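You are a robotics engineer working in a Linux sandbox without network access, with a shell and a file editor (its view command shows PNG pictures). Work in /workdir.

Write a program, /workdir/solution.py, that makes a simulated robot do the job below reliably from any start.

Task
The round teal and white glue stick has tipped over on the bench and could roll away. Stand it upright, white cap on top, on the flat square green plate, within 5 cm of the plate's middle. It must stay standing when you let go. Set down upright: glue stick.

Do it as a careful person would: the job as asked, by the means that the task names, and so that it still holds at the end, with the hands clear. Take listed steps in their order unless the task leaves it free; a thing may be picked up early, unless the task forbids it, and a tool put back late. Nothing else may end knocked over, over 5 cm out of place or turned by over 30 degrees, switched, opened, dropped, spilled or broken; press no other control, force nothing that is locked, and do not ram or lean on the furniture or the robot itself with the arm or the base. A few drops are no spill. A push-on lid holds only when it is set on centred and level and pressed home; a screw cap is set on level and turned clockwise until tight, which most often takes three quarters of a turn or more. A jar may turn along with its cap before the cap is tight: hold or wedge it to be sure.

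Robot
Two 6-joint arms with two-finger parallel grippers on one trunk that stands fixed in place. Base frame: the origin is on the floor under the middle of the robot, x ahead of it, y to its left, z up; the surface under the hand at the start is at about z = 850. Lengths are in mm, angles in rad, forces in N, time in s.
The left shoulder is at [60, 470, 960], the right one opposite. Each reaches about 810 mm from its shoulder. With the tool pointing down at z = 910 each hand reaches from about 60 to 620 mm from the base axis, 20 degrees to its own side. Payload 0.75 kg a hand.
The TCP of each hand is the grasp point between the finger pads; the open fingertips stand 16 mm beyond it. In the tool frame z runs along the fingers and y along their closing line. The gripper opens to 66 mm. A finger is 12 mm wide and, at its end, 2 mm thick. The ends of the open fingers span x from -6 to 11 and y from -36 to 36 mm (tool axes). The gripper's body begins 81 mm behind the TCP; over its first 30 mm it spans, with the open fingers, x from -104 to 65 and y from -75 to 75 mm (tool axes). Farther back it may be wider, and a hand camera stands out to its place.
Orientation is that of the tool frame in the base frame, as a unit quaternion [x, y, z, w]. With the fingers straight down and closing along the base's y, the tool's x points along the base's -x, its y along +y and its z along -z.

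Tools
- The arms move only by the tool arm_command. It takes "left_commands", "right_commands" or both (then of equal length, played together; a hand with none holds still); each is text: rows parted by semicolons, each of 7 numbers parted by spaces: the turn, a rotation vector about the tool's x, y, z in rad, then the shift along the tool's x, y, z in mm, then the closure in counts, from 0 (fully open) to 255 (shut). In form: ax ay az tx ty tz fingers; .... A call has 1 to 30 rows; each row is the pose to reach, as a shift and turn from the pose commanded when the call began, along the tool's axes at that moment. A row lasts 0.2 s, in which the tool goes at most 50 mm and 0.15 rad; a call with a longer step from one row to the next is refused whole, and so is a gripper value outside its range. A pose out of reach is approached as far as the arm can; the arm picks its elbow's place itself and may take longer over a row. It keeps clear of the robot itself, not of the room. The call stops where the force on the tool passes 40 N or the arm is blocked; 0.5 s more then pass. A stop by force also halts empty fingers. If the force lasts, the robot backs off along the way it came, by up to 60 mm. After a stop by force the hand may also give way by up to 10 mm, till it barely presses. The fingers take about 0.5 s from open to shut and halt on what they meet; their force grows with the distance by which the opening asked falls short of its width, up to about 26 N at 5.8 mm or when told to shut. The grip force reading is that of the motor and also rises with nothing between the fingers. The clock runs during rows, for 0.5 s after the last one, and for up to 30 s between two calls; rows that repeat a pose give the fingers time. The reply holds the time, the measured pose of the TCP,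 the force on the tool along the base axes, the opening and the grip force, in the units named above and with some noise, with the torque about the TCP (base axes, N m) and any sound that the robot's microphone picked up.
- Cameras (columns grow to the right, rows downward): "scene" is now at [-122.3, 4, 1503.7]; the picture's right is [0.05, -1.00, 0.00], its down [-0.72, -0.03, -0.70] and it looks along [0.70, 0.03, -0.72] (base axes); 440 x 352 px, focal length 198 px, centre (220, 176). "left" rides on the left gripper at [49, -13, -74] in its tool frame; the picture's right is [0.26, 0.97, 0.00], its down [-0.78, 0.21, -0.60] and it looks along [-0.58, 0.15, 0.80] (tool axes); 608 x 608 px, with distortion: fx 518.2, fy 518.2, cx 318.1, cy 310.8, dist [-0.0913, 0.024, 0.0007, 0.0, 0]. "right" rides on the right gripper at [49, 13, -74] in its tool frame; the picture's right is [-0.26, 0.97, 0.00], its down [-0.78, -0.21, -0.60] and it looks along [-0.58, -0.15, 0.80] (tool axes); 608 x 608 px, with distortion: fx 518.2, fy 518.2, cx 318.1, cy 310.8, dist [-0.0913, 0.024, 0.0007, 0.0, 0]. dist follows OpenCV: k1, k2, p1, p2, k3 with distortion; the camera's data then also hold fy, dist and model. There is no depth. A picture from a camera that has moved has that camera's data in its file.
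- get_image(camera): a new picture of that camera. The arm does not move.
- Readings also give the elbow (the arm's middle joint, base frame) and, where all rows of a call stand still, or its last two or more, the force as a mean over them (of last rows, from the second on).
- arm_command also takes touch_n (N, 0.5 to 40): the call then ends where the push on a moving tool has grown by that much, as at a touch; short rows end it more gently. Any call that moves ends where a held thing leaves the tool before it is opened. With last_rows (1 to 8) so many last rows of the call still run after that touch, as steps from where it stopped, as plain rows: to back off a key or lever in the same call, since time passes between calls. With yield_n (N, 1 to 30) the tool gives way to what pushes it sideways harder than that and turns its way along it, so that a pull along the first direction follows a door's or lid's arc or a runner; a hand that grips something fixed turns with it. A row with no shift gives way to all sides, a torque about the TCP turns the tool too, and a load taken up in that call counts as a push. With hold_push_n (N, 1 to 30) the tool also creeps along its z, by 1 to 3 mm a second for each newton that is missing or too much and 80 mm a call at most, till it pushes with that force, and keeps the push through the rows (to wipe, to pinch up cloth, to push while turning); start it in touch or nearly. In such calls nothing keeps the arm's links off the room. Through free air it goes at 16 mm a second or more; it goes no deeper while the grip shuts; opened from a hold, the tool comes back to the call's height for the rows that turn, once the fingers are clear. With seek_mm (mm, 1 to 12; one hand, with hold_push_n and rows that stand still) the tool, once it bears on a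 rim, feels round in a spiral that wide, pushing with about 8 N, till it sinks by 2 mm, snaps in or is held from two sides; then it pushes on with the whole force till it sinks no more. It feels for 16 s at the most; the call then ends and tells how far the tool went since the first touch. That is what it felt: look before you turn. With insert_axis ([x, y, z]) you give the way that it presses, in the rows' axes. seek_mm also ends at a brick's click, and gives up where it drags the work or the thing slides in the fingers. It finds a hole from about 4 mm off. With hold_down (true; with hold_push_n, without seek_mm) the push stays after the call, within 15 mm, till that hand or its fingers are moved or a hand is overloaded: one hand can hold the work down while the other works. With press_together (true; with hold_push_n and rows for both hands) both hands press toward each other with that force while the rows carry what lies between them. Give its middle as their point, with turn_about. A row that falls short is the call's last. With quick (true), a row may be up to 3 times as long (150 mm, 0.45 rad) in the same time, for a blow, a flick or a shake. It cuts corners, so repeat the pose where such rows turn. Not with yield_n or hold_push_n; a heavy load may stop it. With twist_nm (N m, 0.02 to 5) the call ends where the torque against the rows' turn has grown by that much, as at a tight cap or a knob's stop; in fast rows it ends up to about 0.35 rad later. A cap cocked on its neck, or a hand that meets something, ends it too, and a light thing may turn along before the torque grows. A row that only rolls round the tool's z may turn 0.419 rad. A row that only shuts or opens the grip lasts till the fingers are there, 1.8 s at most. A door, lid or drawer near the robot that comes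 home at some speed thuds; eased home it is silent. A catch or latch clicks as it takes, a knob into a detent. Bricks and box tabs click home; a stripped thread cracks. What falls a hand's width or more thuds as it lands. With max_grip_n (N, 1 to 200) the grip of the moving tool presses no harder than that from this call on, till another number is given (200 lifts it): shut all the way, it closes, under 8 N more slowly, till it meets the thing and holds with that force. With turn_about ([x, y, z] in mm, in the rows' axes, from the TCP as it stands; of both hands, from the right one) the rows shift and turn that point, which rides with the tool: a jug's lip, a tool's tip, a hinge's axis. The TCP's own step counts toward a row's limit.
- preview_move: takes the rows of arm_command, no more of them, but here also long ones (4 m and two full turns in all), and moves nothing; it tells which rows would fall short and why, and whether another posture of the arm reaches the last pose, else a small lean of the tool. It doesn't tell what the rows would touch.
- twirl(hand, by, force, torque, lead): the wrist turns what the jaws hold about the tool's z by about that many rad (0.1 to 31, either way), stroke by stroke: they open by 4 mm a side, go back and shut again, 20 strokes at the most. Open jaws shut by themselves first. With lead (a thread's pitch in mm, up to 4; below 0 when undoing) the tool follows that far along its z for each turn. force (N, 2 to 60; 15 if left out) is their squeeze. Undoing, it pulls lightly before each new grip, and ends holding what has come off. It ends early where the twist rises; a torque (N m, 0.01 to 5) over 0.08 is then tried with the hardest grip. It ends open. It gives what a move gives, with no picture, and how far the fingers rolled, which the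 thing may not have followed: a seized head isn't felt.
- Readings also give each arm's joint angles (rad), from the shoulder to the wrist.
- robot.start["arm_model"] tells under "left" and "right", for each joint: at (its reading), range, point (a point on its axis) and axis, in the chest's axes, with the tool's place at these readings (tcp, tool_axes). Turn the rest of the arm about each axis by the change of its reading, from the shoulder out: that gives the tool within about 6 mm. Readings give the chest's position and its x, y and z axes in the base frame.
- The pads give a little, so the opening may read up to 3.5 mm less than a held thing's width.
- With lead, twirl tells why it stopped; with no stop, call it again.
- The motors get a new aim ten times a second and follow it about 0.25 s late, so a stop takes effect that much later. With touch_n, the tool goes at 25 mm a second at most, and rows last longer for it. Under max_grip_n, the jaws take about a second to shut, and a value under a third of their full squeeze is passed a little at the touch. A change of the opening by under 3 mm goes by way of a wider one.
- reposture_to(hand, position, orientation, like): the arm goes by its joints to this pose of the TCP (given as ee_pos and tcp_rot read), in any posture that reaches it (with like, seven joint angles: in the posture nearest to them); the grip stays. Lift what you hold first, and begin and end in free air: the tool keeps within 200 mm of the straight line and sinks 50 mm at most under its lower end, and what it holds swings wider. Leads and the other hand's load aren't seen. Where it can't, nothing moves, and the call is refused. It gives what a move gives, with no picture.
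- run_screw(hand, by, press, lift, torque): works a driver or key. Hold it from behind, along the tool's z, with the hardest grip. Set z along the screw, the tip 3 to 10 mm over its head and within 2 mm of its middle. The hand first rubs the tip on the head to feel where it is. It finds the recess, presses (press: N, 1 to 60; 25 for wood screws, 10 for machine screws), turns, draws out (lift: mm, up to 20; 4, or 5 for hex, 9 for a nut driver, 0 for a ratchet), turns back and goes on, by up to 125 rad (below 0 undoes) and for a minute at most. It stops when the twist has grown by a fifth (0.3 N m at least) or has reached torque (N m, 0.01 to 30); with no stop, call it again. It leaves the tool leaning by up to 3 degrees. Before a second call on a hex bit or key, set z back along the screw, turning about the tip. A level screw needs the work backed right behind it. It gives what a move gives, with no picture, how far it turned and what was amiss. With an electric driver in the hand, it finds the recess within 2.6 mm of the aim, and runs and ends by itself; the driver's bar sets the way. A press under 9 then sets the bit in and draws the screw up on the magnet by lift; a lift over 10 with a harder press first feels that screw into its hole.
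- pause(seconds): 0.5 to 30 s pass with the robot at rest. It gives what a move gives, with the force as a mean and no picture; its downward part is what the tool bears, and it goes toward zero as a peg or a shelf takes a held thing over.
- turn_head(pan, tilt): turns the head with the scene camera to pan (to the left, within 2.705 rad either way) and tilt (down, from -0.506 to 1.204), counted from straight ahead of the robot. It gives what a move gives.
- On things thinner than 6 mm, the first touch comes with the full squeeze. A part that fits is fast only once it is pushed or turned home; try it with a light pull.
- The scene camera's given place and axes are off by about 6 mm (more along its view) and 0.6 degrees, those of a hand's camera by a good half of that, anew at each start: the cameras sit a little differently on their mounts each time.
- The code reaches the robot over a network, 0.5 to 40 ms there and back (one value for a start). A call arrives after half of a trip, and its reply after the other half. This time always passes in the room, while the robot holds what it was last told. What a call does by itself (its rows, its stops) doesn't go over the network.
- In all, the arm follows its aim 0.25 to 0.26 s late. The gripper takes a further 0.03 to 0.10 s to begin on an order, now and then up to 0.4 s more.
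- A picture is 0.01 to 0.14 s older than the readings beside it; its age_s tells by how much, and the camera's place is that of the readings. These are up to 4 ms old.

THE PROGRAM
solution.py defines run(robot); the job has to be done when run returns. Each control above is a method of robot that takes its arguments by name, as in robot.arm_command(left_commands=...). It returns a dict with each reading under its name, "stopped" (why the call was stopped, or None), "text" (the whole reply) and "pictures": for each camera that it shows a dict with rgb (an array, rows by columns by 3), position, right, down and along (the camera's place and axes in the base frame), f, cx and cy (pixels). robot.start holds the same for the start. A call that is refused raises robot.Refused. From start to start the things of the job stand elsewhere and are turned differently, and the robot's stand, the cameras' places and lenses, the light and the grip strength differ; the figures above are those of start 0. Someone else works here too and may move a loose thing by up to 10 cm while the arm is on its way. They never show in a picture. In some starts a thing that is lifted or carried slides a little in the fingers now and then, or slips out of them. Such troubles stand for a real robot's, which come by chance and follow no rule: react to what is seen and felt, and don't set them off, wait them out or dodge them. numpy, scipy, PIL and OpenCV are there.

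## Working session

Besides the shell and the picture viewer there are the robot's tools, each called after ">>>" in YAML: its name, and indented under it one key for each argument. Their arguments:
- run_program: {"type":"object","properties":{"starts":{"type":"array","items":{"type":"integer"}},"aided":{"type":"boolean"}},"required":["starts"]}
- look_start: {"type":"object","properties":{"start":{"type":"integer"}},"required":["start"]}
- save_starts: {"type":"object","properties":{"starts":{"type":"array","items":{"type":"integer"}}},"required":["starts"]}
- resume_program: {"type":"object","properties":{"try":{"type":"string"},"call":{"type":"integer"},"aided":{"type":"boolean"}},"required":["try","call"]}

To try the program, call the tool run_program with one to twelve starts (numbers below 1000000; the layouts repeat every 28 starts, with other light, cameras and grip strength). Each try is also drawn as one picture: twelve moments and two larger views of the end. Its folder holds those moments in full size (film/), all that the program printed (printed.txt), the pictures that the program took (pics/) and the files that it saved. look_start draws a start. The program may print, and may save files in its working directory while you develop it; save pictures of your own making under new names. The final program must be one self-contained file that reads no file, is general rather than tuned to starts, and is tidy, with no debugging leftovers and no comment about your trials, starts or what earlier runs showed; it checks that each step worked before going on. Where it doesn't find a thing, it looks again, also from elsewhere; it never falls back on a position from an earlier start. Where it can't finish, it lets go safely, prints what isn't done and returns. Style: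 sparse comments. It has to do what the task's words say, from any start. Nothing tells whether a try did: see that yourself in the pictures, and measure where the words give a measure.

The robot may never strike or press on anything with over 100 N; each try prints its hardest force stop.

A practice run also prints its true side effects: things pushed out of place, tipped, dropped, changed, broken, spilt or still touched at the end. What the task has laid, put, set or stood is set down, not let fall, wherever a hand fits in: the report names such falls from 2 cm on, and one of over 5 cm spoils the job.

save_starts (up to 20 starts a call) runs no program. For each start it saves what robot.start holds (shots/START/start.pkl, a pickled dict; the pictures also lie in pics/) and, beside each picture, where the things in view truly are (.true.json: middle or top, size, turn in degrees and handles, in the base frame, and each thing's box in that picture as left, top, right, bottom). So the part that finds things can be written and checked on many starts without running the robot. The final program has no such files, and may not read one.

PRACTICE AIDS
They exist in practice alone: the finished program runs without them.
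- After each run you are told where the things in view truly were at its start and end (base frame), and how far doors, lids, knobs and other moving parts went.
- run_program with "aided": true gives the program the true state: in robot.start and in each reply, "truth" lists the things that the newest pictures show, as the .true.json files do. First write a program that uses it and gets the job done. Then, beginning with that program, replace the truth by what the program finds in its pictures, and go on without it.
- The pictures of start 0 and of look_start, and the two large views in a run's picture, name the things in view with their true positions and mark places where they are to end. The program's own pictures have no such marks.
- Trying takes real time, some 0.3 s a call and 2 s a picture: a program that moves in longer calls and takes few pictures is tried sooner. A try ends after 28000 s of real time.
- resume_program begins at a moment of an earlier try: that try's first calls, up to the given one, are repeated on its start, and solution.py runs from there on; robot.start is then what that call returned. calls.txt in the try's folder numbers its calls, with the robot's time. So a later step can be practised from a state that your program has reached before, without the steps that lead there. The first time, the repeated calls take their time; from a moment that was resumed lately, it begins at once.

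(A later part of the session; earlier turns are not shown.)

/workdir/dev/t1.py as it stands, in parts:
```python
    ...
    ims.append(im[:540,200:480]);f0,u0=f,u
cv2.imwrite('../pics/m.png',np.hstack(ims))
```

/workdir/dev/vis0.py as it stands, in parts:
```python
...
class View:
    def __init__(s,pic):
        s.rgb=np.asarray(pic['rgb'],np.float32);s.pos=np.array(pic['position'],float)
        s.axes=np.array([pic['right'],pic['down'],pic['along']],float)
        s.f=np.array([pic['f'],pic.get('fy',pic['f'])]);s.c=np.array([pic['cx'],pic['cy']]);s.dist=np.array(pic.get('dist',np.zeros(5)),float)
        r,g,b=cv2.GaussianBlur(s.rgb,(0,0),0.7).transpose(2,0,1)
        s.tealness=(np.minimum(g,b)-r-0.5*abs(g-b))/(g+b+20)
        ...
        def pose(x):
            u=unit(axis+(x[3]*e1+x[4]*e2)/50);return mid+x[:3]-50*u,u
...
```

View /workdir/pics/m.png

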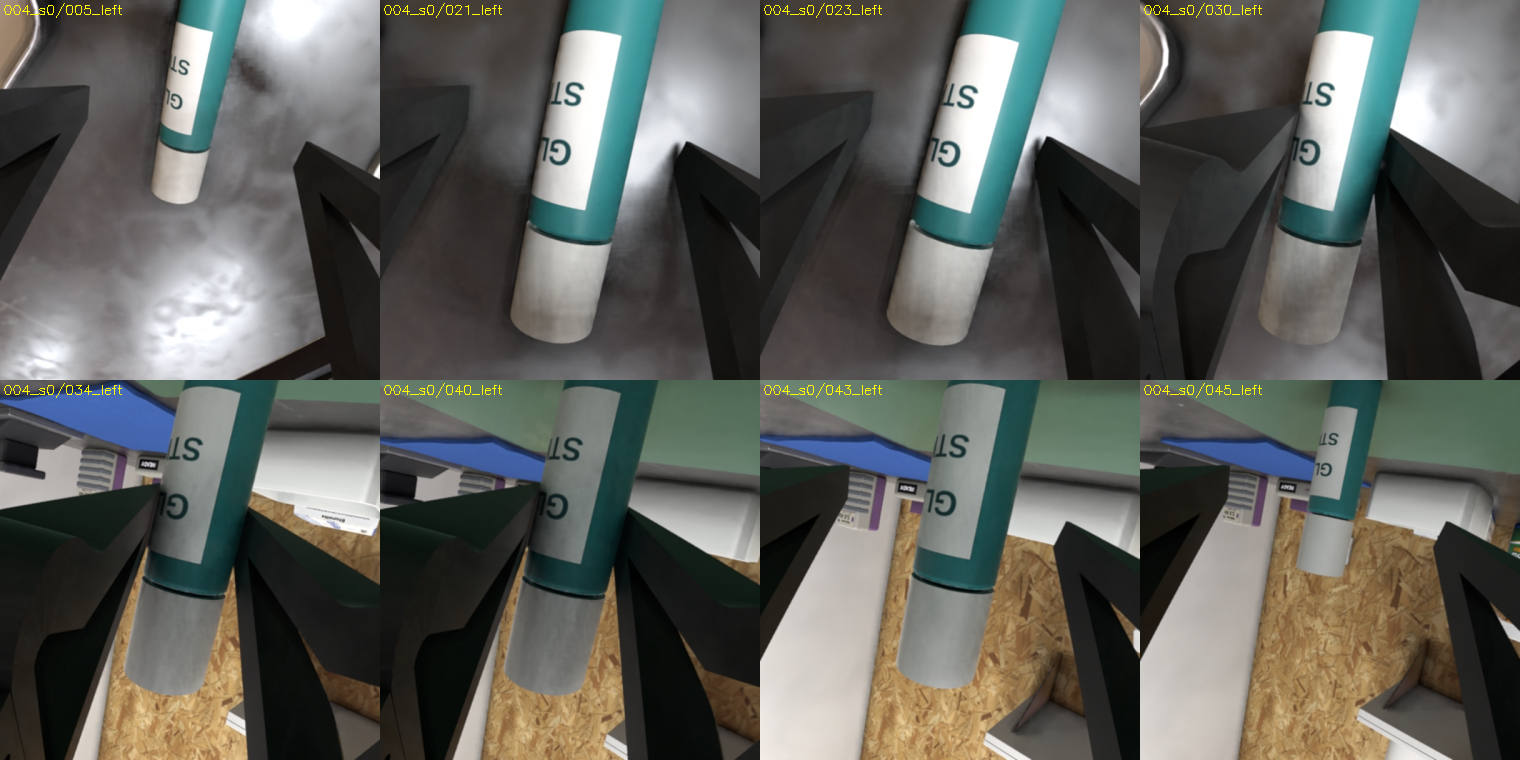

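```bash
cd /workdir/dev; cat > head.py <<'E'
"""Stands the lying glue stick, cap up, in the middle of the green plate."""
import cv2
import numpy as np
from scipy.optimize import least_squares
from scipy.spatial.transform import Rotation

UP = np.array([0.0, 0.0, 1.0])
BENCH_Z = 850.0
PLATE_Z = BENCH_Z + 2.0

# The glue stick, in mm along its axis from the foot.
RADIUS = 12.5
CAP_RADII = (12.6, 12.2)
LABEL = (17.5, 62.5)
BODY = 70.0
LENGTH = 99.0


def unit(v):
    return v / np.linalg.norm(v, axis=-1, keepdims=True)


def level(v):
    return unit(v * [1.0, 1.0, 0.0])


def heading(angle):
    return np.stack([np.cos(angle), np.sin(angle), np.zeros_like(angle)], -1)


def angle_between(a, b):
    return np.arccos(np.clip(a @ b, -1, 1))


def rot(vector):
    return Rotation.from_rotvec(vector).as_matrix()


def rotvec(matrix):
    return Rotation.from_matrix(matrix).as_rotvec()


def grid(*axes):
    return [a.reshape(-1, 1) for a in np.meshgrid(*axes, indexing="ij")]

E
cat > vis.py <<'E'

class View:
    """One picture with its camera model and colour maps."""

    def __init__(self, picture):
        self.rgb = np.asarray(picture["rgb"], np.float32)
        self.pos = np.array(picture["position"], float)
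        self.axes = np.array([picture[k] for k in ("right", "down", "along")], float)
        self.f = np.array([picture["f"], picture.get("fy", picture["f"])], float)
        self.c = np.array([picture["cx"], picture["cy"]], float)
        self.dist = np.array(picture.get("dist", np.zeros(5)), float)
        self.smooth = cv2.GaussianBlur(self.rgb, (0, 0), 0.5 + self.f[0] / 2000)
        r, g, b = self.smooth.transpose(2, 0, 1)
        self.tealness = (np.minimum(g, b) - r - 0.5 * abs(g - b)) / (g + b + 20)
        self.greenness = (g - np.maximum(r, b)) / (g + 10)

    def project(self, points):
        d = (points - self.pos) @ self.axes.T
        x, y = (d[..., k] / np.maximum(d[..., 2], 1) for k in (0, 1))
        k1, k2, p1, p2, k3 = self.dist
        r2 = np.minimum(x * x + y * y, 2)
        gain = 1 + r2 * (k1 + r2 * (k2 + r2 * k3))
        u = x * gain + 2 * p1 * x * y + p2 * (r2 + 2 * x * x)
        v = y * gain + 2 * p2 * x * y + p1 * (r2 + 2 * y * y)
        return np.stack([u, v], -1) * self.f + self.c

    def on_plane(self, pixels, z):
        """Where the pixels' rays meet the height z."""
        matrix = np.array([[self.f[0], 0, self.c[0]], [0, self.f[1], self.c[1]], [0, 0, 1]])
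        flat = cv2.undistortPoints(np.array(pixels, float).reshape(-1, 1, 2), matrix, self.dist)[:, 0]
        rays = np.column_stack([flat, np.ones(len(flat))]) @ self.axes
        return self.pos + rays * ((z - self.pos[2]) / np.minimum(rays[:, 2:], -1e-3))

    def scale(self, point):
        """Pixels per mm at a point."""
        return self.f[0] / max((point - self.pos) @ self.axes[2], 20)

    def shows(self, pixels, margin=2):
        size = np.array(self.rgb.shape[1::-1])
        return np.all((pixels > margin) & (pixels < size - 1 - margin), -1)

    @staticmethod
    def sample(image, pixels):
        count = pixels.size // 2
        table = np.resize(pixels.astype(np.float32), (-(-count // 1000), 1000, 2))
        values = cv2.remap(image, table, None, cv2.INTER_LINEAR, borderMode=cv2.BORDER_REPLICATE)
        return values.reshape(-1, *image.shape[2:])[:count].reshape(pixels.shape[:-1] + image.shape[2:])


class Stick:
    """A pose of the glue stick: the middle of its foot and the way to its cap."""

    def __init__(self, foot, axis, score=0.0):
        self.foot, self.axis, self.score = foot, axis, score

    def at(self, distance):
        return self.foot + distance * self.axis

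    @property
    def middle(self):
        return self.at(LENGTH / 2)

    @property
    def standing(self):
        return self.axis[2] > 0.8


class StickFinder:
    """Scores poses of the stick by colour, then fits the best to the edges of a close picture."""

    TEAL, EITHER, WHITE, OUTSIDE = range(4)

    def __init__(self, view, blob):
        self.view = view
        strength = np.percentile(view.tealness[blob], 80)
        self.teal = np.clip((view.tealness / strength - 0.15) / 0.4, 0, 1).astype(np.float32)
        low, high = view.smooth.min(2), view.smooth.max(2)
        bright = np.clip((low / np.median(view.smooth[..., 1][blob]) - 0.65) / 0.3, 0, 1)
        self.white = (bright * np.clip((0.38 - (high - low) / (high + 10)) / 0.15, 0, 1)).astype(np.float32)

    def frame(self, foot, axis):
        """Radial ways toward and across the camera, and the camera's distance from and along the axis."""
        d = self.view.pos - foot
        along = np.sum(d * axis, -1, keepdims=True)
        d = d - along * axis
        toward = unit(d)
        return toward, np.cross(axis, toward), np.linalg.norm(d, axis=-1, keepdims=True), along

    def colour_scores(self, feet, axes):
        view = self.view
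        gap = max(2.0, 1.3 / view.scale(feet.mean(0)))
        zones = [((2, 6, 10, 14), self.TEAL, 1.0), ((64.5, 67.5), self.TEAL, 1.0),
                 ((21, 30, 40, 50, 59), self.EITHER, 0.6), ((73, 80, 88, 96), self.WHITE, 1.0)]
        rows = [(s, RADIUS * np.cos(a), RADIUS * np.sin(a), kind, weight)
                for places, kind, weight in zones for s in places for a in (-1.0, -0.35, 0.35, 1.0)]
        rows += [(s, 0, side * (RADIUS + gap), self.OUTSIDE, 0.8)
                 for s in np.linspace(4, LENGTH - 4, 10) for side in (-1, 1)]
        s, near, across, kind, weight = np.array(rows).T
        toward, side, _, along = self.frame(feet, axes)
        points = (feet[:, None] + s[:, None] * axes[:, None]
                  + near[:, None] * toward[:, None] + across[:, None] * side[:, None])
        ends = [feet - gap * axes + np.sign(along) * RADIUS * toward,
                feet + (LENGTH + gap) * axes + np.sign(LENGTH - along) * RADIUS * toward]
        pixels = view.project(np.concatenate([points, np.stack(ends, 1)], 1))
        kind, weight = np.r_[kind, self.OUTSIDE, self.OUTSIDE], np.r_[weight, 4, 3]
        teal, white = view.sample(self.teal, pixels), view.sample(self.white, pixels)
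        match = np.select([kind == self.TEAL, kind == self.EITHER, kind == self.WHITE],
                          [teal, np.minimum(teal + white, 1), white * (1 - teal)], (1 - teal) * (1 - 0.4 * white))
        return np.where(view.shows(pixels), match, 0.7) @ weight / weight.sum()

    def search(self, feet, axes, keep=1):
        """The best few of these poses that differ from each other."""
        scores = self.colour_scores(feet, axes)
        found = []
        for _ in range(keep):
            k = np.argmax(scores)
            found.append(Stick(feet[k], axes[k], scores[k]))
            scores[(axes @ axes[k] > 0.98) & (np.linalg.norm(feet - feet[k], axis=1) < 15)] = 0
        return found

    def outline_table(self, stick):
        """Rows of distance, radius, angle, share of the rim's angle, way out along the axis, inner and outer colour."""
        along = self.frame(stick.foot, stick.axis)[3][0]
        rows = []
        for side in (-1, 1):
            for s in np.arange(3, BODY - 1, 2.5):
                inner = self.EITHER if LABEL[0] - 2 < s < LABEL[1] + 2 else self.TEAL
                rows.append((s, RADIUS, 0, side, 0, inner, self.OUTSIDE))
            for s in np.arange(BODY + 2, LENGTH - 2, 2.5):
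                rows.append((s, np.interp(s, (BODY, LENGTH), CAP_RADII), 0, side, 0, self.WHITE, self.OUTSIDE))
        for share in np.linspace(-0.65, 0.65, 13):
            rows.append((0.3, RADIUS - 0.3, np.pi * (along < 0), share, -1, self.TEAL, self.OUTSIDE))
            rows.append((LENGTH - 0.3, CAP_RADII[1] - 0.3, np.pi * (along > LENGTH), share, 1, self.WHITE, self.OUTSIDE))
            rows.append((BODY, CAP_RADII[0], 0, share, 1, self.TEAL, self.WHITE))
            rows.append((LABEL[0], RADIUS, 0, share, 1, self.TEAL, self.WHITE))
            rows.append((LABEL[1], RADIUS, 0, share, -1, self.TEAL, self.WHITE))
        return np.array(rows)

    def outline(self, stick, table, slide=0.0, turn=0.0):
        toward, side, distance, _ = self.frame(stick.foot, stick.axis)
        radius = table[:, 1:2]
        angle = table[:, 2:3] + table[:, 3:4] * np.arccos(np.minimum(radius / distance, 1)) + turn
        radial = np.cos(angle) * toward + np.sin(angle) * side
        return self.view.project(stick.at(table[:, :1] + slide) + radius * radial)

    def edges(self, stick, table, reach):
        """For each outline point the likeliest edge on its normal: place, normal and strength."""
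        view, way, inner, outer = self.view, table[:, 4:5], table[:, 5:6], table[:, 6:7]
        pixels = self.outline(stick, table)
        lengthwise = self.outline(stick, table, slide=1.0) - pixels
        tangent = np.where(way != 0, self.outline(stick, table, turn=0.05) - pixels, lengthwise)
        outward = np.where(way != 0, way * lengthwise, pixels - view.project(stick.at(table[:, :1])))
        normal = unit(tangent[:, ::-1] * [1, -1] + 1e-9)
        normal *= np.where(np.sum(normal * outward, 1, keepdims=True) < 0, -1, 1)
        offsets = np.arange(-reach, reach + 0.1, 0.5)

        def read(image, shift):
            return view.sample(image, pixels[:, None] + normal[:, None] * (offsets[:, None] + shift))

        depth = max(2.5, 0.6 * view.scale(stick.middle))
        teal_in, white_in = np.maximum(read(self.teal, -depth), read(self.teal, -2 * depth)), read(self.white, -depth)
        match = np.select([inner == self.TEAL, inner == self.WHITE], [teal_in, white_in], np.maximum(teal_in, white_in))
        match *= (1 - read(self.teal, depth)) * np.where(outer == self.WHITE, read(self.white, depth), 1)
        step = np.linalg.norm(read(view.rgb, 1) - read(view.rgb, -1), axis=-1)
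        peak = step >= np.maximum(np.roll(step, 1, 1), np.roll(step, -1, 1))
        strength = peak * match * step / (step + 25) * view.shows(pixels, 6)[:, None]
        best = np.argmax(strength * (1 - 0.4 * (offsets / reach) ** 2), 1)
        return pixels + normal * offsets[best, None], normal, strength[np.arange(len(best)), best]

    def fit(self, stick, prior):
        """Moves a pose onto the edges; its score becomes the share of the outline that was met."""
        for reach in (4.0, 3.0, 2.0, 1.2, 1.0):
            start, scale = stick, self.view.scale(stick.middle)
            table = self.outline_table(start)
            hits, normal, strength = self.edges(start, table, max(2, round(reach * scale)))
            toward, side, _, _ = self.frame(start.foot, start.axis)

            def moved(x):
                axis = unit(start.axis + (x[3] * toward + x[4] * side) / 50)
                return Stick(start.middle + x[:3] - axis * LENGTH / 2, axis)

            def misses(pose):
                return np.sum((self.outline(pose, table) - hits) * normal, 1) / max(0.6, 0.15 * reach * scale)

            def residuals(x):
                miss = misses(moved(x))
                robust = np.sign(miss) * np.sqrt(strength * np.log1p(miss ** 2))
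                return np.concatenate([robust, 0.02 * x, prior(moved(x))])

            stick = moved(least_squares(residuals, np.zeros(5), max_nfev=12).x)
        always_there = ~np.isin(table[:, 0], LABEL) | (table[:, 4] == 0)
        counted = always_there & self.view.shows(self.outline(stick, table), 6)
        met = (abs(misses(stick)) < 2.2) & (strength > 0.15)
        stick.score = (met & counted).sum() / max(counted.sum(), 0.6 * always_there.sum())
        return stick


def teal_blobs(view):
    """Masks of the largest teal patches."""
    strong = max(0.11, 0.55 * np.percentile(view.tealness, 99.99))
    count, labels, stats, _ = cv2.connectedComponentsWithStats((view.tealness > strong).astype(np.uint8))
    weights = np.bincount(labels.ravel(), np.clip(view.tealness - 0.1, 0, 1).ravel() ** 2, count)
    smallest = (view.f[0] / 130) ** 2
    order = [k for k in np.argsort(-weights) if k and stats[k, cv2.CC_STAT_AREA] >= smallest]
    return [labels == k for k in order[:3] if weights[k] > 0.1 * weights[order[0]]]


def resting_poses(view, blob, close):
    """Lying and standing poses that could show this teal patch."""
    centre = np.argwhere(blob).mean(0)[::-1]
    heights = (-12, -4, 4, 12) if close else (0,)
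    yaw, s, across, lift = grid(np.radians(np.arange(0, 360, 7.5)), np.arange(8, 67, 4.0), np.arange(-9, 10, 3.0), heights)
    axes = heading(yaw[:, 0])
    spots = {h: view.on_plane(centre, BENCH_Z + RADIUS + h)[0] for h in heights}
    feet = np.array([spots[h] for h in lift[:, 0]]) - s * axes + across * np.cross(UP, axes)
    yield feet, axes
    if view.pos[2] > PLATE_Z + LENGTH:
        spots = np.array([view.on_plane(centre, PLATE_Z + h)[0] for h in np.arange(4, 70, 4.0)])
        out = level(spots[0] - view.pos)
        k, across, lift = grid(np.arange(len(spots)), np.arange(-10, 11, 2.0), heights)
        feet = spots[k[:, 0]] + 0.8 * RADIUS * out + across * np.cross(UP, out)
        feet[:, 2] = PLATE_Z
        feet += (view.pos - feet) * lift / (view.pos[2] - PLATE_Z)
        yield feet, np.tile(UP, (len(feet), 1))


def find_stick(view, close):
    """The stick at rest on the bench or plate, or None. A close picture is fitted to its edges."""
    found = []
    for blob in teal_blobs(view):
        finder = StickFinder(view, blob)
        for feet, axes in resting_poses(view, blob, close):
            if np.linalg.norm(feet[0, :2]) < 1100:
                found += [(stick, finder) for stick in finder.search(feet, axes, 3 if close else 1)]
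    found.sort(key=lambda pair: -pair[0].score)
    found = [pair for pair in found[:5] if pair[0].score > max(0.6, found[0][0].score - 0.1)]
    if not found:
        return None
    if not close:
        return found[0][0]
    fits = []
    for guess, finder in found:
        if guess.standing:
            stick = finder.fit(guess, lambda pose: pose.axis[:2] / 0.05)
        else:
            stick = finder.fit(guess, lambda pose: pose.axis[2:] / 0.05)
        stick.score = (stick.score + finder.colour_scores(stick.foot[None], stick.axis[None])[0]) / 2
        fits.append(stick)
    best = max(fits, key=lambda stick: stick.score)
    return best if best.score > 0.65 else None


def find_held_stick(view, p, R):
    """The stick between the fingers of the tool at p, R, or None."""
    blobs = teal_blobs(view)
    if not blobs:
        return None
    finder = StickFinder(view, blobs[0])
    tilt, s, depth, across = grid(np.radians(np.arange(-25, 80, 6)), np.arange(10, 96, 3.0), (-8, -2, 4, 10, 16), (-2.5, 0, 2.5))
    axes = -np.cos(tilt) * R[:, 0] - np.sin(tilt) * R[:, 2]
    feet = p + depth * R[:, 2] + across * R[:, 1] - s * axes

    def prior(pose):
        return np.array([pose.axis @ R[:, 1] / 0.03, (pose.middle - p) @ R[:, 1] / 3])

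    best = max((finder.fit(guess, prior) for guess in finder.search(feet, axes, 4)), key=lambda stick: stick.score)
    return best if best.score > 0.4 else None


def find_plate(view):
    """The middle of the green square, or None if too little of it shows."""
    green = ((view.greenness > 0.08) & (view.tealness < 0.08)).astype(np.uint8)
    _, labels, stats, _ = cv2.connectedComponentsWithStats(cv2.morphologyEx(green, cv2.MORPH_OPEN, np.ones((3, 3))))
    areas = stats[1:, cv2.CC_STAT_AREA]
    if not len(areas):
        return None
    pixels = np.argwhere(np.isin(labels, 1 + np.flatnonzero(areas > 0.12 * areas.max())))[:, ::-1]
    points = view.on_plane(pixels, PLATE_Z)[:, :2].astype(np.float32)
    centre, sides, _ = cv2.minAreaRect(points)
    square = 150 < min(sides) and max(sides) < min(450, 1.1 * min(sides))
    if not square or cv2.contourArea(cv2.convexHull(points)) < 0.8 * sides[0] * sides[1]:
        return None
    return np.array([*centre, PLATE_Z])

E
cat > T.py <<'E'
import json,pickle,glob,time,sys,os
exec(open('/workdir/dev/head.py').read());exec(open('/workdir/dev/vis.py').read())
np.set_printoptions(precision=2,suppress=True,linewidth=170)
def load(f):
    p=json.load(open(f.replace('.png','.json')));p['rgb']=cv2.imread(f)[...,::-1];return p
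def toolpose(v,hand='left'):
    k=1 if hand=='left' else -1
    C=np.array([[0.2556*k,0.9668,0],[-0.7765,0.2053*k,-0.5957],[-0.5759,0.1523*k,0.8032]])
    U,_,V=np.linalg.svd(C);R=v.axes.T@(U@V);return v.pos-R@[49,-13*k,-74],R
def draw(v,st):
    im=v.rgb[...,::-1].astype(np.uint8).copy()
    if st is not None:
        F=StickFinder(v,teal_blobs(v)[0]);t=F.outline_table(st)
        for a in F.outline(st,t): cv2.circle(im,(int(a[0]*16),int(a[1]*16)),20,(0,0,255),-1,cv2.LINE_AA,4)
    return im
def intool(st,p,R):
    f,u=R.T@(st.foot-p),R.T@st.axis;s=-f[0]/u[0];q=f+s*u
    return 'y %.1f z %.1f s %.1f tilt %.1f yaw %.1f sc %.2f'%(q[1],q[2],s,np.degrees(np.arctan2(-u[2],-u[0])),np.degrees(u[1]),st.score)
E
cat > t3.py <<'E'
from T import *
for i in range(28):
    s=pickle.load(open(f'../shots/{i}/start.pkl','rb'));T={}
    for c in('scene','left'): T.update({o['name']:o for o in json.load(open(f'../shots/{i}/pics/000_{c}.true.json'))['things']})
    c=np.array(T['glue stick']['centre']);yaw=123 if i!=6 else 116;line=f'{i:2d}'
    for cam in('scene','left'):
        v=View(s['pictures'][cam]);t=time.time();st=find_stick(v,cam!='scene')
        line+=f' | {cam} '+('None' if st is None else f"{(st.at(46.5)-c).round()} {'STAND' if st.standing else ''} {np.degrees(np.arctan2(st.axis[1],st.axis[0]))-yaw:.0f} sc {st.score:.2f}")+f' {time.time()-t:.1f}s'
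    pl=find_plate(View(s['pictures']['scene']))
    print(line,'| plate',None if pl is None else (pl-T['smooth build plate']['centre'])[:2].round())
for f in sorted(glob.glob('../runs/004_start0/pics/*left.png'))[1:]:
    v=View(load(f));p,R=toolpose(v);n=int(os.path.basename(f)[:3]);t=time.time()
    st=find_held_stick(v,p,R) if 24<n<44 else find_stick(v,True)
    print(n,None if st is None else intool(st,p,R),round(time.time()-t,1))
E
python3 t3.py
```

```text
 0 | scene [ 1. -1. -0.]  -3 sc 0.91 0.1s | left None 0.5s | plate [2. 2.]
 1 | scene [-7. -9. -0.]  -3 sc 0.92 0.1s | left [ 2. -2. -8.]  -1 sc 0.99 0.4s | plate [-5. -9.]
 2 | scene [ 5. -6. -0.]  -3 sc 0.76 0.1s | left [ 5.  1. -8.]  -1 sc 0.75 0.4s | plate [ 5. -5.]
 3 | scene [ 4. 12. -0.]  -3 sc 0.79 0.1s | left [ 5. 15. -4.]  -1 sc 0.90 0.4s | plate [ 1. 15.]
 4 | scene [ 6. -3. -0.]  -3 sc 0.91 0.1s | left [  7.  -1. -12.]  -2 sc 0.89 0.5s | plate [12. -2.]
 5 | scene [-14. -11.  -0.]  -3 sc 0.88 0.1s | left [ 16. -21.  -3.]  -2 sc 0.69 0.4s | plate [-7. -3.]
 6 | scene [10.  4. -0.]  -4 sc 0.85 0.1s | left [ 18.   5. -27.]  -5 sc 0.87 0.4s | plate [14.  4.]
 7 | scene [ 4. 13. -0.]  -3 sc 0.92 0.1s | left None 0.0s | plate [4. 7.]
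 8 | scene [ 9. 20. -0.]  -3 sc 0.93 0.1s | left None 0.0s | plate [ 9. 12.]
 9 | scene [-3. -5. -0.]  -3 sc 0.91 0.1s | left [ -8. -14. -26.]  -1 sc 0.86 0.4s | plate [-3. -2.]
10 | scene [16.  3. -0.]  -3 sc 0.89 0.1s | left [-14.  -4. -10.]  0 sc 0.78 0.5s | plate [15.  0.]
11 | scene [-11.  -4.  -0.]  -3 sc 0.88 0.1s | left [-13. -17.  -9.]  6 sc 1.00 0.4s | plate [-10.   4.]
12 | scene [17. -5. -0.]  -3 sc 0.91 0.1s | left [ -7.  -1. -20.]  -3 sc 0.74 0.5s | plate [14. -5.]
13 | scene [18. 10. -0.]  -3 sc 0.91 0.1s | left [-10. -19. -16.]  1 sc 0.85 0.4s | plate [16. 10.]
14 | scene [ 2.  2. -0.]  -3 sc 0.90 0.1s | left [  3.   2. -10.]  -3 sc 0.84 0.5s | plate [ 4. -0.]
15 | scene [22. 10. -0.]  -3 sc 0.93 0.1s | left [13.  6.  0.]  2 sc 0.99 0.4s | plate [18. -1.]
16 | scene [ 2.  6. -0.]  -3 sc 0.93 0.1s | left None 0.5s | plate [1. 3.]
17 | scene [21. 13. -0.]  5 sc 0.83 0.2s | left [ 23. -13.   6.]  -4 sc 0.90 0.4s | plate [18. 15.]
18 | scene [ 2. -0. -0.]  -3 sc 0.80 0.1s | left [  4. -11. -16.]  -1 sc 0.83 0.5s | plate [5. 5.]
19 | scene [-11.  15.  -0.]  -3 sc 0.88 0.1s | left None 0.0s | plate [-12.  20.]
20 | scene [17. 10. -0.]  -3 sc 0.91 0.1s | left None 0.0s | plate [14.  5.]
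21 | scene [-3. -1. -0.]  -3 sc 0.88 0.1s | left [-14. -12. -19.]  1 sc 0.93 0.5s | plate [-8. -3.]
22 | scene [ 6.  0. -0.]  -3 sc 0.91 0.1s | left [ 6.  8. -3.]  1 sc 1.00 0.4s | plate [2. 2.]
23 | scene [ 2. 13. -0.]  -3 sc 0.92 0.1s | left None 0.0s | plate [4. 8.]
24 | scene [ 5.  6. -0.]  -3 sc 0.91 0.1s | left [  6. -13.  -9.]  -0 sc 0.96 0.4s | plate [8. 7.]
25 | scene [ 9.  8. -0.]  -3 sc 0.88 0.1s | left None 0.0s | plate [ 6. 11.]
26 | scene [ 5.  6. -0.]  -3 sc 0.92 0.1s | left None 0.0s | plate [9. 9.]
27 | scene [ 0.  2. -0.]  -3 sc 0.91 0.1s | left None 0.0s | plate [-2. -1.]
5 y -1.8 z 72.2 s 45.1 tilt 5.8 yaw 2.7 sc 0.81 0.5
7 y -1.5 z 71.8 s 19.4 tilt 26.7 yaw 2.3 sc 0.86 0.4
9 y 0.6 z 42.6 s 35.9 tilt 27.9 yaw 1.8 sc 0.84 0.4
13 y 0.9 z 8.5 s 51.5 tilt 28.3 yaw 1.2 sc 0.80 0.5
15 y 0.5 z 5.5 s 53.2 tilt 28.2 yaw 1.2 sc 0.79 0.8
17 y 0.6 z 3.6 s 53.8 tilt 28.3 yaw 1.4 sc 0.80 0.7
19 y 0.7 z 3.6 s 53.4 tilt 28.5 yaw 1.4 sc 0.79 0.7
21 y 0.7 z 3.6 s 53.5 tilt 28.7 yaw 1.4 sc 0.78 0.8
23 y 2.7 z 3.1 s 53.3 tilt 28.6 yaw -2.6 sc 0.79 0.5
26 y -1.7 z 3.5 s 52.7 tilt 28.5 yaw 0.2 sc 0.56 0.4
28 y -1.8 z 3.5 s 52.7 tilt 28.6 yaw 0.1 sc 0.61 0.4
30 y -1.8 z 3.4 s 52.7 tilt 28.4 yaw 0.1 sc 0.60 0.4
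34 y -1.8 z 6.6 s 58.3 tilt 27.6 yaw 0.0 sc 0.77 0.4
38 y -2.2 z 4.6 s 59.8 tilt 26.1 yaw 0.4 sc 0.79 0.4
40 y -1.8 z 6.6 s 58.2 tilt 27.6 yaw -0.0 sc 0.72 0.4
43 y -0.1 z 5.8 s 61.1 tilt 25.0 yaw 2.0 sc 0.93 0.4
45 None 0.6
```

```bash
cd /workdir/dev; cat > t4.py <<'E'
import T
from T import *
fs=['004_start0/pics/%03d_left.png'%n for n in(5,7,9,13,21,43,45)]
V=[View(load('../runs/'+f)) for f in fs];F=[StickFinder(v,teal_blobs(v)[0]) for v in V]
P=[]
for f,v,fi in zip(fs,V,F):
    p,R=toolpose(v)
    if '045' in f: st=Stick(np.array([439,-130,852.]),UP)
    elif '043' in f: st=find_held_stick(v,p,R)
    else: st=find_stick(v,True)
    P.append(st)
def setd(x): T.CAP_RADII=(x[0],x[1]);T.LABEL=(x[2],x[3]);T.BODY=x[4];T.LENGTH=x[5]
d=np.array([*T.CAP_RADII,*T.LABEL,T.BODY,T.LENGTH])
for it in range(5):
    D=[]
    for i,fi in enumerate(F):
        P[i]=fi.fit(P[i],lambda p:[]);t=fi.outline_table(P[i]);D.append((t,*fi.edges(P[i],t,max(3,round(1.5*fi.view.scale(P[i].middle))))))
    d0=d.copy()
    def res(x,split=False):
        out=[]
        for i,fi in enumerate(F):
            t,hit,n,w=D[i];t=t.copy();s=t[:,0].copy();arc=t[:,4]!=0
            for k,old in((2,d0[2]),(3,d0[3]),(4,d0[4]),(5,d0[5]-0.3)): t[arc&(abs(s-old)<1e-6),0]+=x[k]-d0[k]
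            cap=s>=d0[4]-1e-6;t[cap,1]+=np.interp(s[cap],d0[4:6],x[:2]-d0[:2])
            y=x[6+5*i:11+5*i];a,b,_,_=fi.frame(P[i].foot,P[i].axis);u=unit(P[i].axis+(y[3]*a+y[4]*b)/50)
            out.append(np.sqrt(w)*np.sum((fi.outline(Stick(P[i].foot+y[:3],u),t)-hit)*n,1))
        return out if split else np.concatenate(out)
    r=least_squares(res,np.r_[d,np.zeros(5*len(F))],loss='cauchy',f_scale=0.7);d=r.x[:6];setd(d)
    print(d,np.mean(abs(r.fun)<0.7),[round(p.score,2) for p in P])
for p,v in zip(P,V): print(intool(p,*toolpose(v)),p.at(46.5),p.axis)
cv2.imwrite('../pics/m.png',np.hstack([draw(v,p)[:590,200:470] for v,p in list(zip(V,P))[2:]]))
E
python3 t4.py
```

```text
[12.61 12.62 18.02 60.8  69.61 98.55] 0.8365878725590956 [np.float64(0.71), np.float64(0.8), np.float64(0.75), np.float64(0.74), np.float64(0.72), np.float64(0.93), np.float64(0.84)]
[12.6  12.67 17.95 60.49 69.33 98.11] 0.8643371017471737 [np.float64(0.83), np.float64(0.82), np.float64(0.76), np.float64(0.72), np.float64(0.76), np.float64(0.9), np.float64(0.91)]
[12.57 12.63 17.98 60.52 69.35 98.14] 0.8581706063720452 [np.float64(0.86), np.float64(0.86), np.float64(0.81), np.float64(0.72), np.float64(0.71), np.float64(0.93), np.float64(0.89)]
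[12.58 12.64 17.96 60.49 69.34 98.15] 0.8602261048304214 [np.float64(0.86), np.float64(0.87), np.float64(0.81), np.float64(0.7), np.float64(0.71), np.float64(0.93), np.float64(0.91)]
[12.58 12.65 17.97 60.51 69.34 98.16] 0.8643371017471737 [np.float64(0.86), np.float64(0.86), np.float64(0.81), np.float64(0.72), np.float64(0.7), np.float64(0.93), np.float64(0.91)]
y -2.5 z 67.8 s 46.7 tilt 3.2 yaw 3.0 sc 0.86 [477.17 322.68 861.08] [-0.59  0.81  0.04]
y -1.6 z 70.1 s 19.7 tilt 25.8 yaw 2.3 sc 0.86 [473.47 316.83 860.04] [-0.57  0.82  0.03]
y 0.5 z 41.7 s 35.9 tilt 27.5 yaw 1.8 sc 0.81 [474.43 315.33 860.45] [-0.56  0.82  0.04]
y 0.6 z 7.0 s 52.0 tilt 27.1 yaw 1.4 sc 0.72 [475.93 314.15 861.14] [-0.56  0.83  0.03]
y 0.4 z 2.2 s 54.0 tilt 27.7 yaw 1.5 sc 0.70 [476.34 313.89 861.02] [-0.56  0.83  0.03]
y 0.1 z 6.8 s 59.7 tilt 25.5 yaw 1.8 sc 0.93 [ 436.84 -129.46  896.14] [0.01 0.02 1.  ]
y 1.0 z 90.0 s 41.1 tilt 26.6 yaw 1.6 sc 0.91 [ 439.59 -130.1   899.94] [0.   0.03 1.  ]
```

View /workdir/pics/m.png

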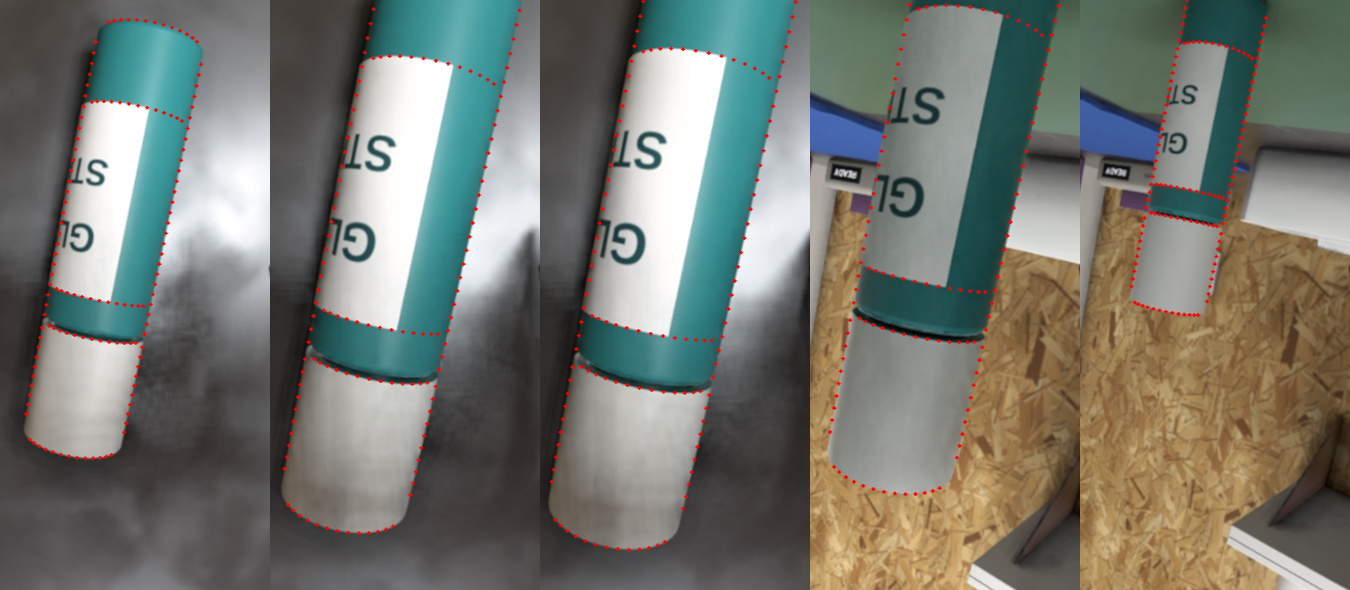

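```bash
cd /workdir; python3 -c "
import cv2,numpy as np
a=[cv2.resize(cv2.imread('runs/004_start0/pics/%s_scene.png'%n)[110:250,90:330],None,fx=3,fy=3,interpolation=cv2.INTER_CUBIC) for n in('035','046')]
cv2.imwrite('pics/m.png',np.hstack(a))"
```

```text
(no output)
```

View /workdir/pics/m.png

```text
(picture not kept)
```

```bash
cd /workdir/dev; python3 - <<'E'
import re
h=open('head.py').read()
h=h.replace("CAP_RADII = (12.6, 12.2)\n","").replace("LABEL = (17.5, 62.5)","LABEL = (18.0, 60.5)").replace("BODY = 70.0","BODY = 69.3").replace("LENGTH = 99.0","LENGTH = 98.0")
h=h.replace("LENGTH = 98.0\n","""LENGTH = 98.0
GRIP_AT = 52.0

# The gripper.
OPEN, NARROW, SHUT = 0, 40, 255
TIP = 16.0
""")
open('head.py','w').write(h)
v=open('vis.py').read()
v=v.replace("np.interp(s, (BODY, LENGTH), CAP_RADII)","RADIUS").replace("CAP_RADII[1]","RADIUS").replace("CAP_RADII[0]","RADIUS")
v=v.replace("((64.5, 67.5), self.TEAL, 1.0)","((63, 66.5), self.TEAL, 1.0)").replace("(21, 30, 40, 50, 59)","(21, 30, 40, 50, 58)")
v=v.replace('''    @property
    def middle(self):''','''    def carried(self, p, R):
        """From the frame of a tool at p, R to the base frame."""
        return Stick(p + R @ self.foot, R @ self.axis)

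    def held_by(self, p, R):
        """From the base frame to the frame of a tool at p, R."""
        return Stick(R.T @ (self.foot - p), R.T @ self.axis)

    @property
    def middle(self):''')
a=v.index("def find_held_stick");b=v.index("def find_plate")
v=v[:a]+'''def find_stick_by_hand(view, R, expected, held):
    """The stick near its expected pose before or between the fingers of a tool turned by R, or None."""
    blobs = teal_blobs(view)
    if not blobs:
        return None
    finder = StickFinder(view, blobs[0])
    across = unit(R[:, 1] - (R[:, 1] @ expected.axis) * expected.axis)
    ahead = np.cross(across, expected.axis)
    pitches = np.arange(-48, 49, 6) if held else (-7, 0, 7)
    shifts = (-2.5, 0, 2.5) if held else np.arange(-12, 13, 3.0)
    pitch, slide, depth, shift = grid(np.radians(pitches), np.arange(-36, 37, 3.0), np.arange(-15, 16, 5.0), shifts)
    axes = np.cos(pitch) * expected.axis + np.sin(pitch) * ahead
    feet = expected.at(GRIP_AT) + depth * ahead + shift * across - (GRIP_AT + slide) * axes

    def prior(pose):
        return [pose.axis @ R[:, 1] / 0.03 * held]

    best = max((finder.fit(guess, prior) for guess in finder.search(feet, axes, 4)), key=lambda stick: stick.score)
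    return best if best.score > 0.45 else None


'''+v[b:]
open('vis.py','w').write(v)
E
cat > arm.py <<'E'

class Arm:
    """One arm: its kinematics, its last readings and the pose that it was last told (aim)."""

    JOINTS = [0, 1, 3, 4, 5, 6]

    def __init__(self, robot, hand):
        self.robot, self.hand = robot, hand
        model = robot.start["arm_model"][hand]
        points = np.array(model["point"])
        upper = points[3] - points[1]
        self.limits = np.array(model["range"])[self.JOINTS]
        self.shoulder = points[1] + robot.start["chest position"]
        self.sign = np.sign(model["axis"][0][2])
        self.crook = np.arctan2(upper @ np.cross(model["axis"][1], UP), upper[2]) - model["at"][1]
        self.links = np.linalg.norm([upper, points[5] - points[3], model["tcp"] - points[5]], axis=1)
        self.closure = OPEN
        self.read(robot.start)
        self.aim_p, self.aim_R = self.p, self.R

    def read(self, reply):
        self.p = np.array(reply[self.hand + "_ee_pos"], float)
        self.R = Rotation.from_quat(reply[self.hand + "_tcp_rot"]).as_matrix()
        self.width = reply[self.hand + "_gripper_width"]

    def look(self):
        return View(self.robot.get_image(camera=self.hand)["pictures"][self.hand])

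    @property
    def holding(self):
        return abs(self.width - 2 * RADIUS) < 7

    def chain(self, q):
        """Elbow, wrist, TCP and the tool's turn at these joint angles."""
        waist = rot(self.sign * q[0] * UP)
        forearm = waist @ rot([0, q[1] + q[2], 0])
        R = forearm @ Rotation.from_euler("ZYZ", [self.sign * q[3], q[4], self.sign * q[5]]).as_matrix()
        elbow = self.shoulder + self.links[0] * (waist @ rot([0, q[1] + self.crook, 0]))[:, 2]
        wrist = elbow + self.links[1] * forearm[:, 2]
        return elbow, wrist, wrist + self.links[2] * R[:, 2], R

    def joints(self, p, R):
        """Joint angles for a pose, elbow up and wrist bent as at the start; out of reach the arm is straight."""
        upper, fore, hand = self.links
        w = p - hand * R[:, 2] - self.shoulder
        bend = np.arccos(np.clip((w @ w - upper ** 2 - fore ** 2) / (2 * upper * fore), -1, 1))
        lean = np.arctan2(np.hypot(w[0], w[1]), w[2]) - np.arctan2(fore * np.sin(bend), upper + fore * np.cos(bend))
        bearing = np.arctan2(w[1], w[0])
        W = (rot(bearing * UP) @ rot([0, lean + bend, 0])).T @ R
        return np.array([self.sign * bearing, lean - self.crook, bend + self.crook,
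                         self.sign * np.arctan2(W[1, 2], W[0, 2]), np.arccos(np.clip(W[2, 2], -1, 1)),
                         self.sign * np.arctan2(W[2, 1], -W[2, 0])])

    def slack(self, p, R):
        """How far a pose is from the joints' limits, a straight elbow and a straight wrist, in rad."""
        q = self.joints(p, R)
        return min(np.min(q - self.limits[:, 0]), np.min(self.limits[:, 1] - q), q[2] - self.crook - 0.25, q[4] - 0.1)

    def play(self, poses, closures=None, **options):
        """Sends the poses as rows. Returns why the arm stopped early, or None."""
        closures = closures or [self.closure] * len(poses)
        for first in range(0, len(poses), 30):
            part = list(zip(poses, closures))[first:first + 30]
            rows = [(*rotvec(self.aim_R.T @ R), *(self.aim_R.T @ (p - self.aim_p)), closure) for (p, R), closure in part]
            text = "; ".join(("%.4f " * 6 + "%d") % row for row in rows)
            reply = self.robot.arm_command(**{self.hand + "_commands": text}, **options)
            self.read(reply)
            (self.aim_p, self.aim_R), self.closure = part[-1]
            dbg_move(self, reply)
            if reply["stopped"]:
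                self.aim_p, self.aim_R = self.p, self.R
                return reply["stopped"]
        return None

    def straight(self, p, R, step=20.0, **options):
        return self.play(spaced(line((self.aim_p, self.aim_R), (p, R)), step), **options)

    def shift(self, way, step=20.0, **options):
        return self.straight(self.aim_p + way, self.aim_R, step, **options)

    def settle_on(self, p, R, step=8.0, **options):
        """Goes straight to a pose, making up for how far the soft arm now rests from its aim."""
        return self.straight(p + self.aim_p - self.p, self.aim_R @ self.R.T @ R, step, **options)

    def grip(self, *closures):
        return self.play([(self.aim_p, self.aim_R)] * len(closures), list(closures))

    def route(self, start, goal, floor):
        """Poses that rise to the height floor, cross there by the joints and come down on the goal."""
        def raised(p, R):
            return np.array([p[0], p[1], max(p[2], floor)]), R

        first, last = self.joints(*raised(*start)), self.joints(*raised(*goal))
        crossing = [raised(*self.chain(q)[2:]) for q in np.linspace(first, last, 40)[1:-1]]
        return line(start, raised(*start)) + crossing + line(raised(*goal), goal)

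    def travel(self, goal, floor):
        return self.play(spaced(self.route((self.aim_p, self.aim_R), goal, floor), 35.0))


def line(start, goal):
    turn = rotvec(start[1].T @ goal[1])
    return [(start[0] + t * (goal[0] - start[0]), start[1] @ rot(t * turn)) for t in np.linspace(0, 1, 8)]


def spaced(poses, step, turn=0.135):
    """Rows along a way of poses, each at most step mm and turn rad long."""
    places, turns = np.array([p for p, _ in poses]), Rotation.from_matrix([R for _, R in poses])
    sizes = np.maximum(np.linalg.norm(np.diff(places, axis=0), axis=1) / step, (turns[:-1].inv() * turns[1:]).magnitude() / turn)
    marks = np.r_[0, np.cumsum(sizes + 1e-6)]
    rows = np.linspace(0, marks[-1], int(np.ceil(marks[-1])) + 1)[1:]
    points = np.column_stack([np.interp(rows, marks, column) for column in places.T])
    return list(zip(points, Slerp(marks, turns)(rows).as_matrix()))

E
sed -i 's/^from scipy.spatial.transform import Rotation$/from scipy.spatial.transform import Rotation, Slerp/' head.py
cat > job.py <<'E'

def frame_of(axis, ahead):
    ahead = unit(ahead - (ahead @ axis) * axis)
    return np.column_stack([axis, ahead, np.cross(axis, ahead)])


def hold_for(lean, sense, lying):
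    """The stick in the tool's frame, for a hand that leans toward its cap (sense 1) or its foot (sense -1)."""
    axis = -sense * np.array([np.cos(lean), 0, np.sin(lean)])
    depth = TIP + (6 * np.sin(lean) - RADIUS) / np.cos(lean) if lying else 0.0
    return Stick(depth * UP - GRIP_AT * axis, axis)


def tool_pose(hold, stick, ahead):
    """The tool's pose that brings the held stick to a pose, with the fingers reaching across it toward ahead."""
    R = frame_of(stick.axis, ahead) @ frame_of(hold.axis, UP).T
    return stick.at(GRIP_AT) - R @ hold.at(GRIP_AT), R


class Job:
    FLOOR = BENCH_Z + 150

    def __init__(self, robot):
        self.robot = robot
        self.arms = [Arm(robot, hand) for hand in ("left", "right")]
        self.plate = None

    def scene(self):
        return View(self.robot.get_image(camera="scene")["pictures"]["scene"])

    def park(self, arm):
        goal = arm.shoulder + [270, 0, 140], np.diag([-1.0, 1.0, -1.0])
        if np.linalg.norm(arm.aim_p - goal[0]) > 30:
            arm.travel(goal, BENCH_Z + 200)

    def survey(self):
        for arm in self.arms:
            self.park(arm)
        self.robot.turn_head(pan=0.0, tilt=0.85)
        view = self.scene()
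        self.plate = find_plate(view)
        return find_stick(view, False)

    def standing_pose(self, arm, hold):
        best = None
        out = level(self.plate - arm.shoulder)
        for short in (0, 8, 16, 24, 60, 90, 120):
            stick = Stick(self.plate - short * out, UP)
            for swing in np.radians(np.arange(-80, 81, 10)):
                p, R = tool_pose(hold, stick, rot(swing * UP) @ out)
                slack = min(arm.slack(p, R), arm.slack(p + 90 * UP, R))
                cost = short / 20 + abs(swing + 0.15 * arm.sign) + 6 * max(0, 0.25 - slack)
                if slack > 0.05 and (best is None or cost < best[0]):
                    best = cost, stick, rot(swing * UP) @ out
        return best

    def pick(self, arm, stick):
        hold = hold_for(np.radians(25), 1, True)
        p, R = tool_pose(hold, stick, -UP)
        arm.travel((p + 160 * UP + 10 * stick.axis, R), self.FLOOR)
        for _ in range(5):
            stick = find_stick(arm.look(), True)
            dbg_seen('hover', arm, stick)
            if stick is None:
                return None
            p, R = tool_pose(hold, stick, -UP)
            off = p - arm.p
            if -off[2] < 80 and np.linalg.norm(off[:2]) < 10 and np.linalg.norm(rotvec(R @ arm.R.T)) < 0.1:
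                break
            arm.travel((p + 60 * UP, R), p[2] + 60)
        else:
            return None
        arm.closure = NARROW
        arm.straight(p + 14 * UP + (arm.aim_p - arm.p) * [1, 1, 0], arm.aim_R @ arm.R.T @ R, 10)
        stick = find_stick_by_hand(arm.look(), arm.R, stick, False)
        dbg_seen('near', arm, stick)
        if stick is None:
            return None
        p, R = tool_pose(hold, stick, -UP)
        arm.settle_on(p - 7 * UP, R, 3.0, touch_n=4)
        stick = find_stick_by_hand(arm.look(), arm.R, stick, False)
        dbg_seen('down', arm, stick)
        if stick is None:
            return None
        arm.shift(2 * UP)
        arm.grip(SHUT)
        stick = find_stick_by_hand(arm.look(), arm.R, hold.carried(arm.p, arm.R), True)
        dbg_seen('shut', arm, stick)
        if stick is None or not arm.holding:
            return None
        return stick.held_by(arm.p, arm.R)

    def in_hand(self, arm, hold, tag):
        if not arm.holding:
            return None
        stick = find_stick_by_hand(arm.look(), arm.R, hold.carried(arm.p, arm.R), True)
        dbg_seen(tag, arm, stick)
        return hold if stick is None else stick.held_by(arm.p, arm.R)

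    def put(self, arm, hold):
        arm.shift(50 * UP, 15)
        hold = self.in_hand(arm, hold, 'lift')
        if hold is None:
            return False
        _, target, ahead = self.standing_pose(arm, hold)
        p, R = tool_pose(hold, target, ahead)
        arm.travel((p + 60 * UP, R), self.FLOOR)
        hold = self.in_hand(arm, hold, 'over')
        if hold is None:
            return False
        plate = find_plate(self.scene())
        dbg('plate', self.plate, plate)
        if plate is not None and np.linalg.norm(plate - self.plate) > 15:
            self.plate = plate
            _, target, ahead = self.standing_pose(arm, hold)
            p, R = tool_pose(hold, target, ahead)
            arm.travel((p + 60 * UP, R), p[2] + 60)
        p, R = tool_pose(hold, target, ahead)
        arm.settle_on(p + 22 * UP, R)
        hold = self.in_hand(arm, hold, 'low')
        if hold is None:
            return False
        p, R = tool_pose(hold, target, ahead)
        arm.settle_on(p - 20 * UP, R, 3.0, touch_n=3)
        arm.shift(-3 * UP)
        hold = self.in_hand(arm, hold, 'touch')
        stick = hold.carried(arm.p, arm.R)
        dbg('foot', stick.foot, 'target', target.foot)
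        arm.grip(170, 160, 150, 140, 120, 90, 50, OPEN)
        arm.shift(-75 * arm.R[:, 2], 10)
        stick = find_stick_by_hand(arm.look(), arm.R, stick, False)
        dbg_seen('back', arm, stick)
        return stick is not None

    def run(self):
        arm = self.arms[0]
        for attempt in range(4):
            stick = self.survey()
            dbg('survey', self.plate, stick and (stick.middle, stick.axis, stick.score))
            if stick is None:
                return
            hold = self.pick(arm, stick)
            if hold is not None and self.put(arm, hold):
                break
            arm.closure = OPEN
            arm.shift(30 * UP)
        stick = self.survey()
        dbg('end', self.plate, stick and (stick.foot, stick.axis, stick.score))


def run(robot):
    Job(robot).run()
E
cat > dbg.py <<'E'

np.set_printoptions(precision=1, suppress=True, linewidth=200)
_LAST = {}
_LOG = open('log.txt', 'w')
def dbg(*a):
    print(*a, file=_LOG, flush=True)
def dbg_move(arm, r):
    dbg('   t', r['time'], arm.hand[0], arm.p, 'err', arm.p - arm.aim_p, np.degrees(rotvec(arm.R @ arm.aim_R.T)), 'F', np.array(r[arm.hand + '_contact_force']), 'w', arm.width,
        'q', np.array2string(np.array(r[arm.hand + '_joint angles'])[arm.JOINTS], precision=2), (r['stopped'] or '')[:75], [l for l in r['text'].split('\n') if 'sound' in l])
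def dbg_seen(tag, arm, st):
    T = {o['name']: o for o in _LAST.get('truth') or []}
    tr = [T[n]['centre'] for n in ('glue stick', 'glue stick cap') if n in T] + [T[n]['tilt'] for n in ('glue stick',) if n in T]
    if st is None:
        return dbg('SEEN', tag, None, tr)
    h = st.held_by(arm.p, arm.R); s = -h.foot[0] / h.axis[0]; q = h.at(s)
    dbg('SEEN', tag, st.at(46.5), np.array2string(st.axis, precision=2), 'y %.1f z %.1f s %.1f lean %.1f sc %.2f' % (q[1], q[2], s, np.degrees(np.arctan2(-h.axis[2], -h.axis[0])), st.score), 'true', tr)
class _Spy:
    def __init__(s, r): s._r = r
    def __getattr__(s, n): return getattr(s._r, n)
    def get_image(s, **k):
        r = s._r.get_image(**k); _LAST.update(r); return r
_run = run
def run(robot):
    _run(_Spy(robot))
E
cat > build.sh <<'E'
cd /workdir/dev; cat head.py vis.py arm.py job.py dbg.py > ../solution.py
E
sh build.sh; cd ..; python3 -c "import solution"
```

```text
(no output)
```

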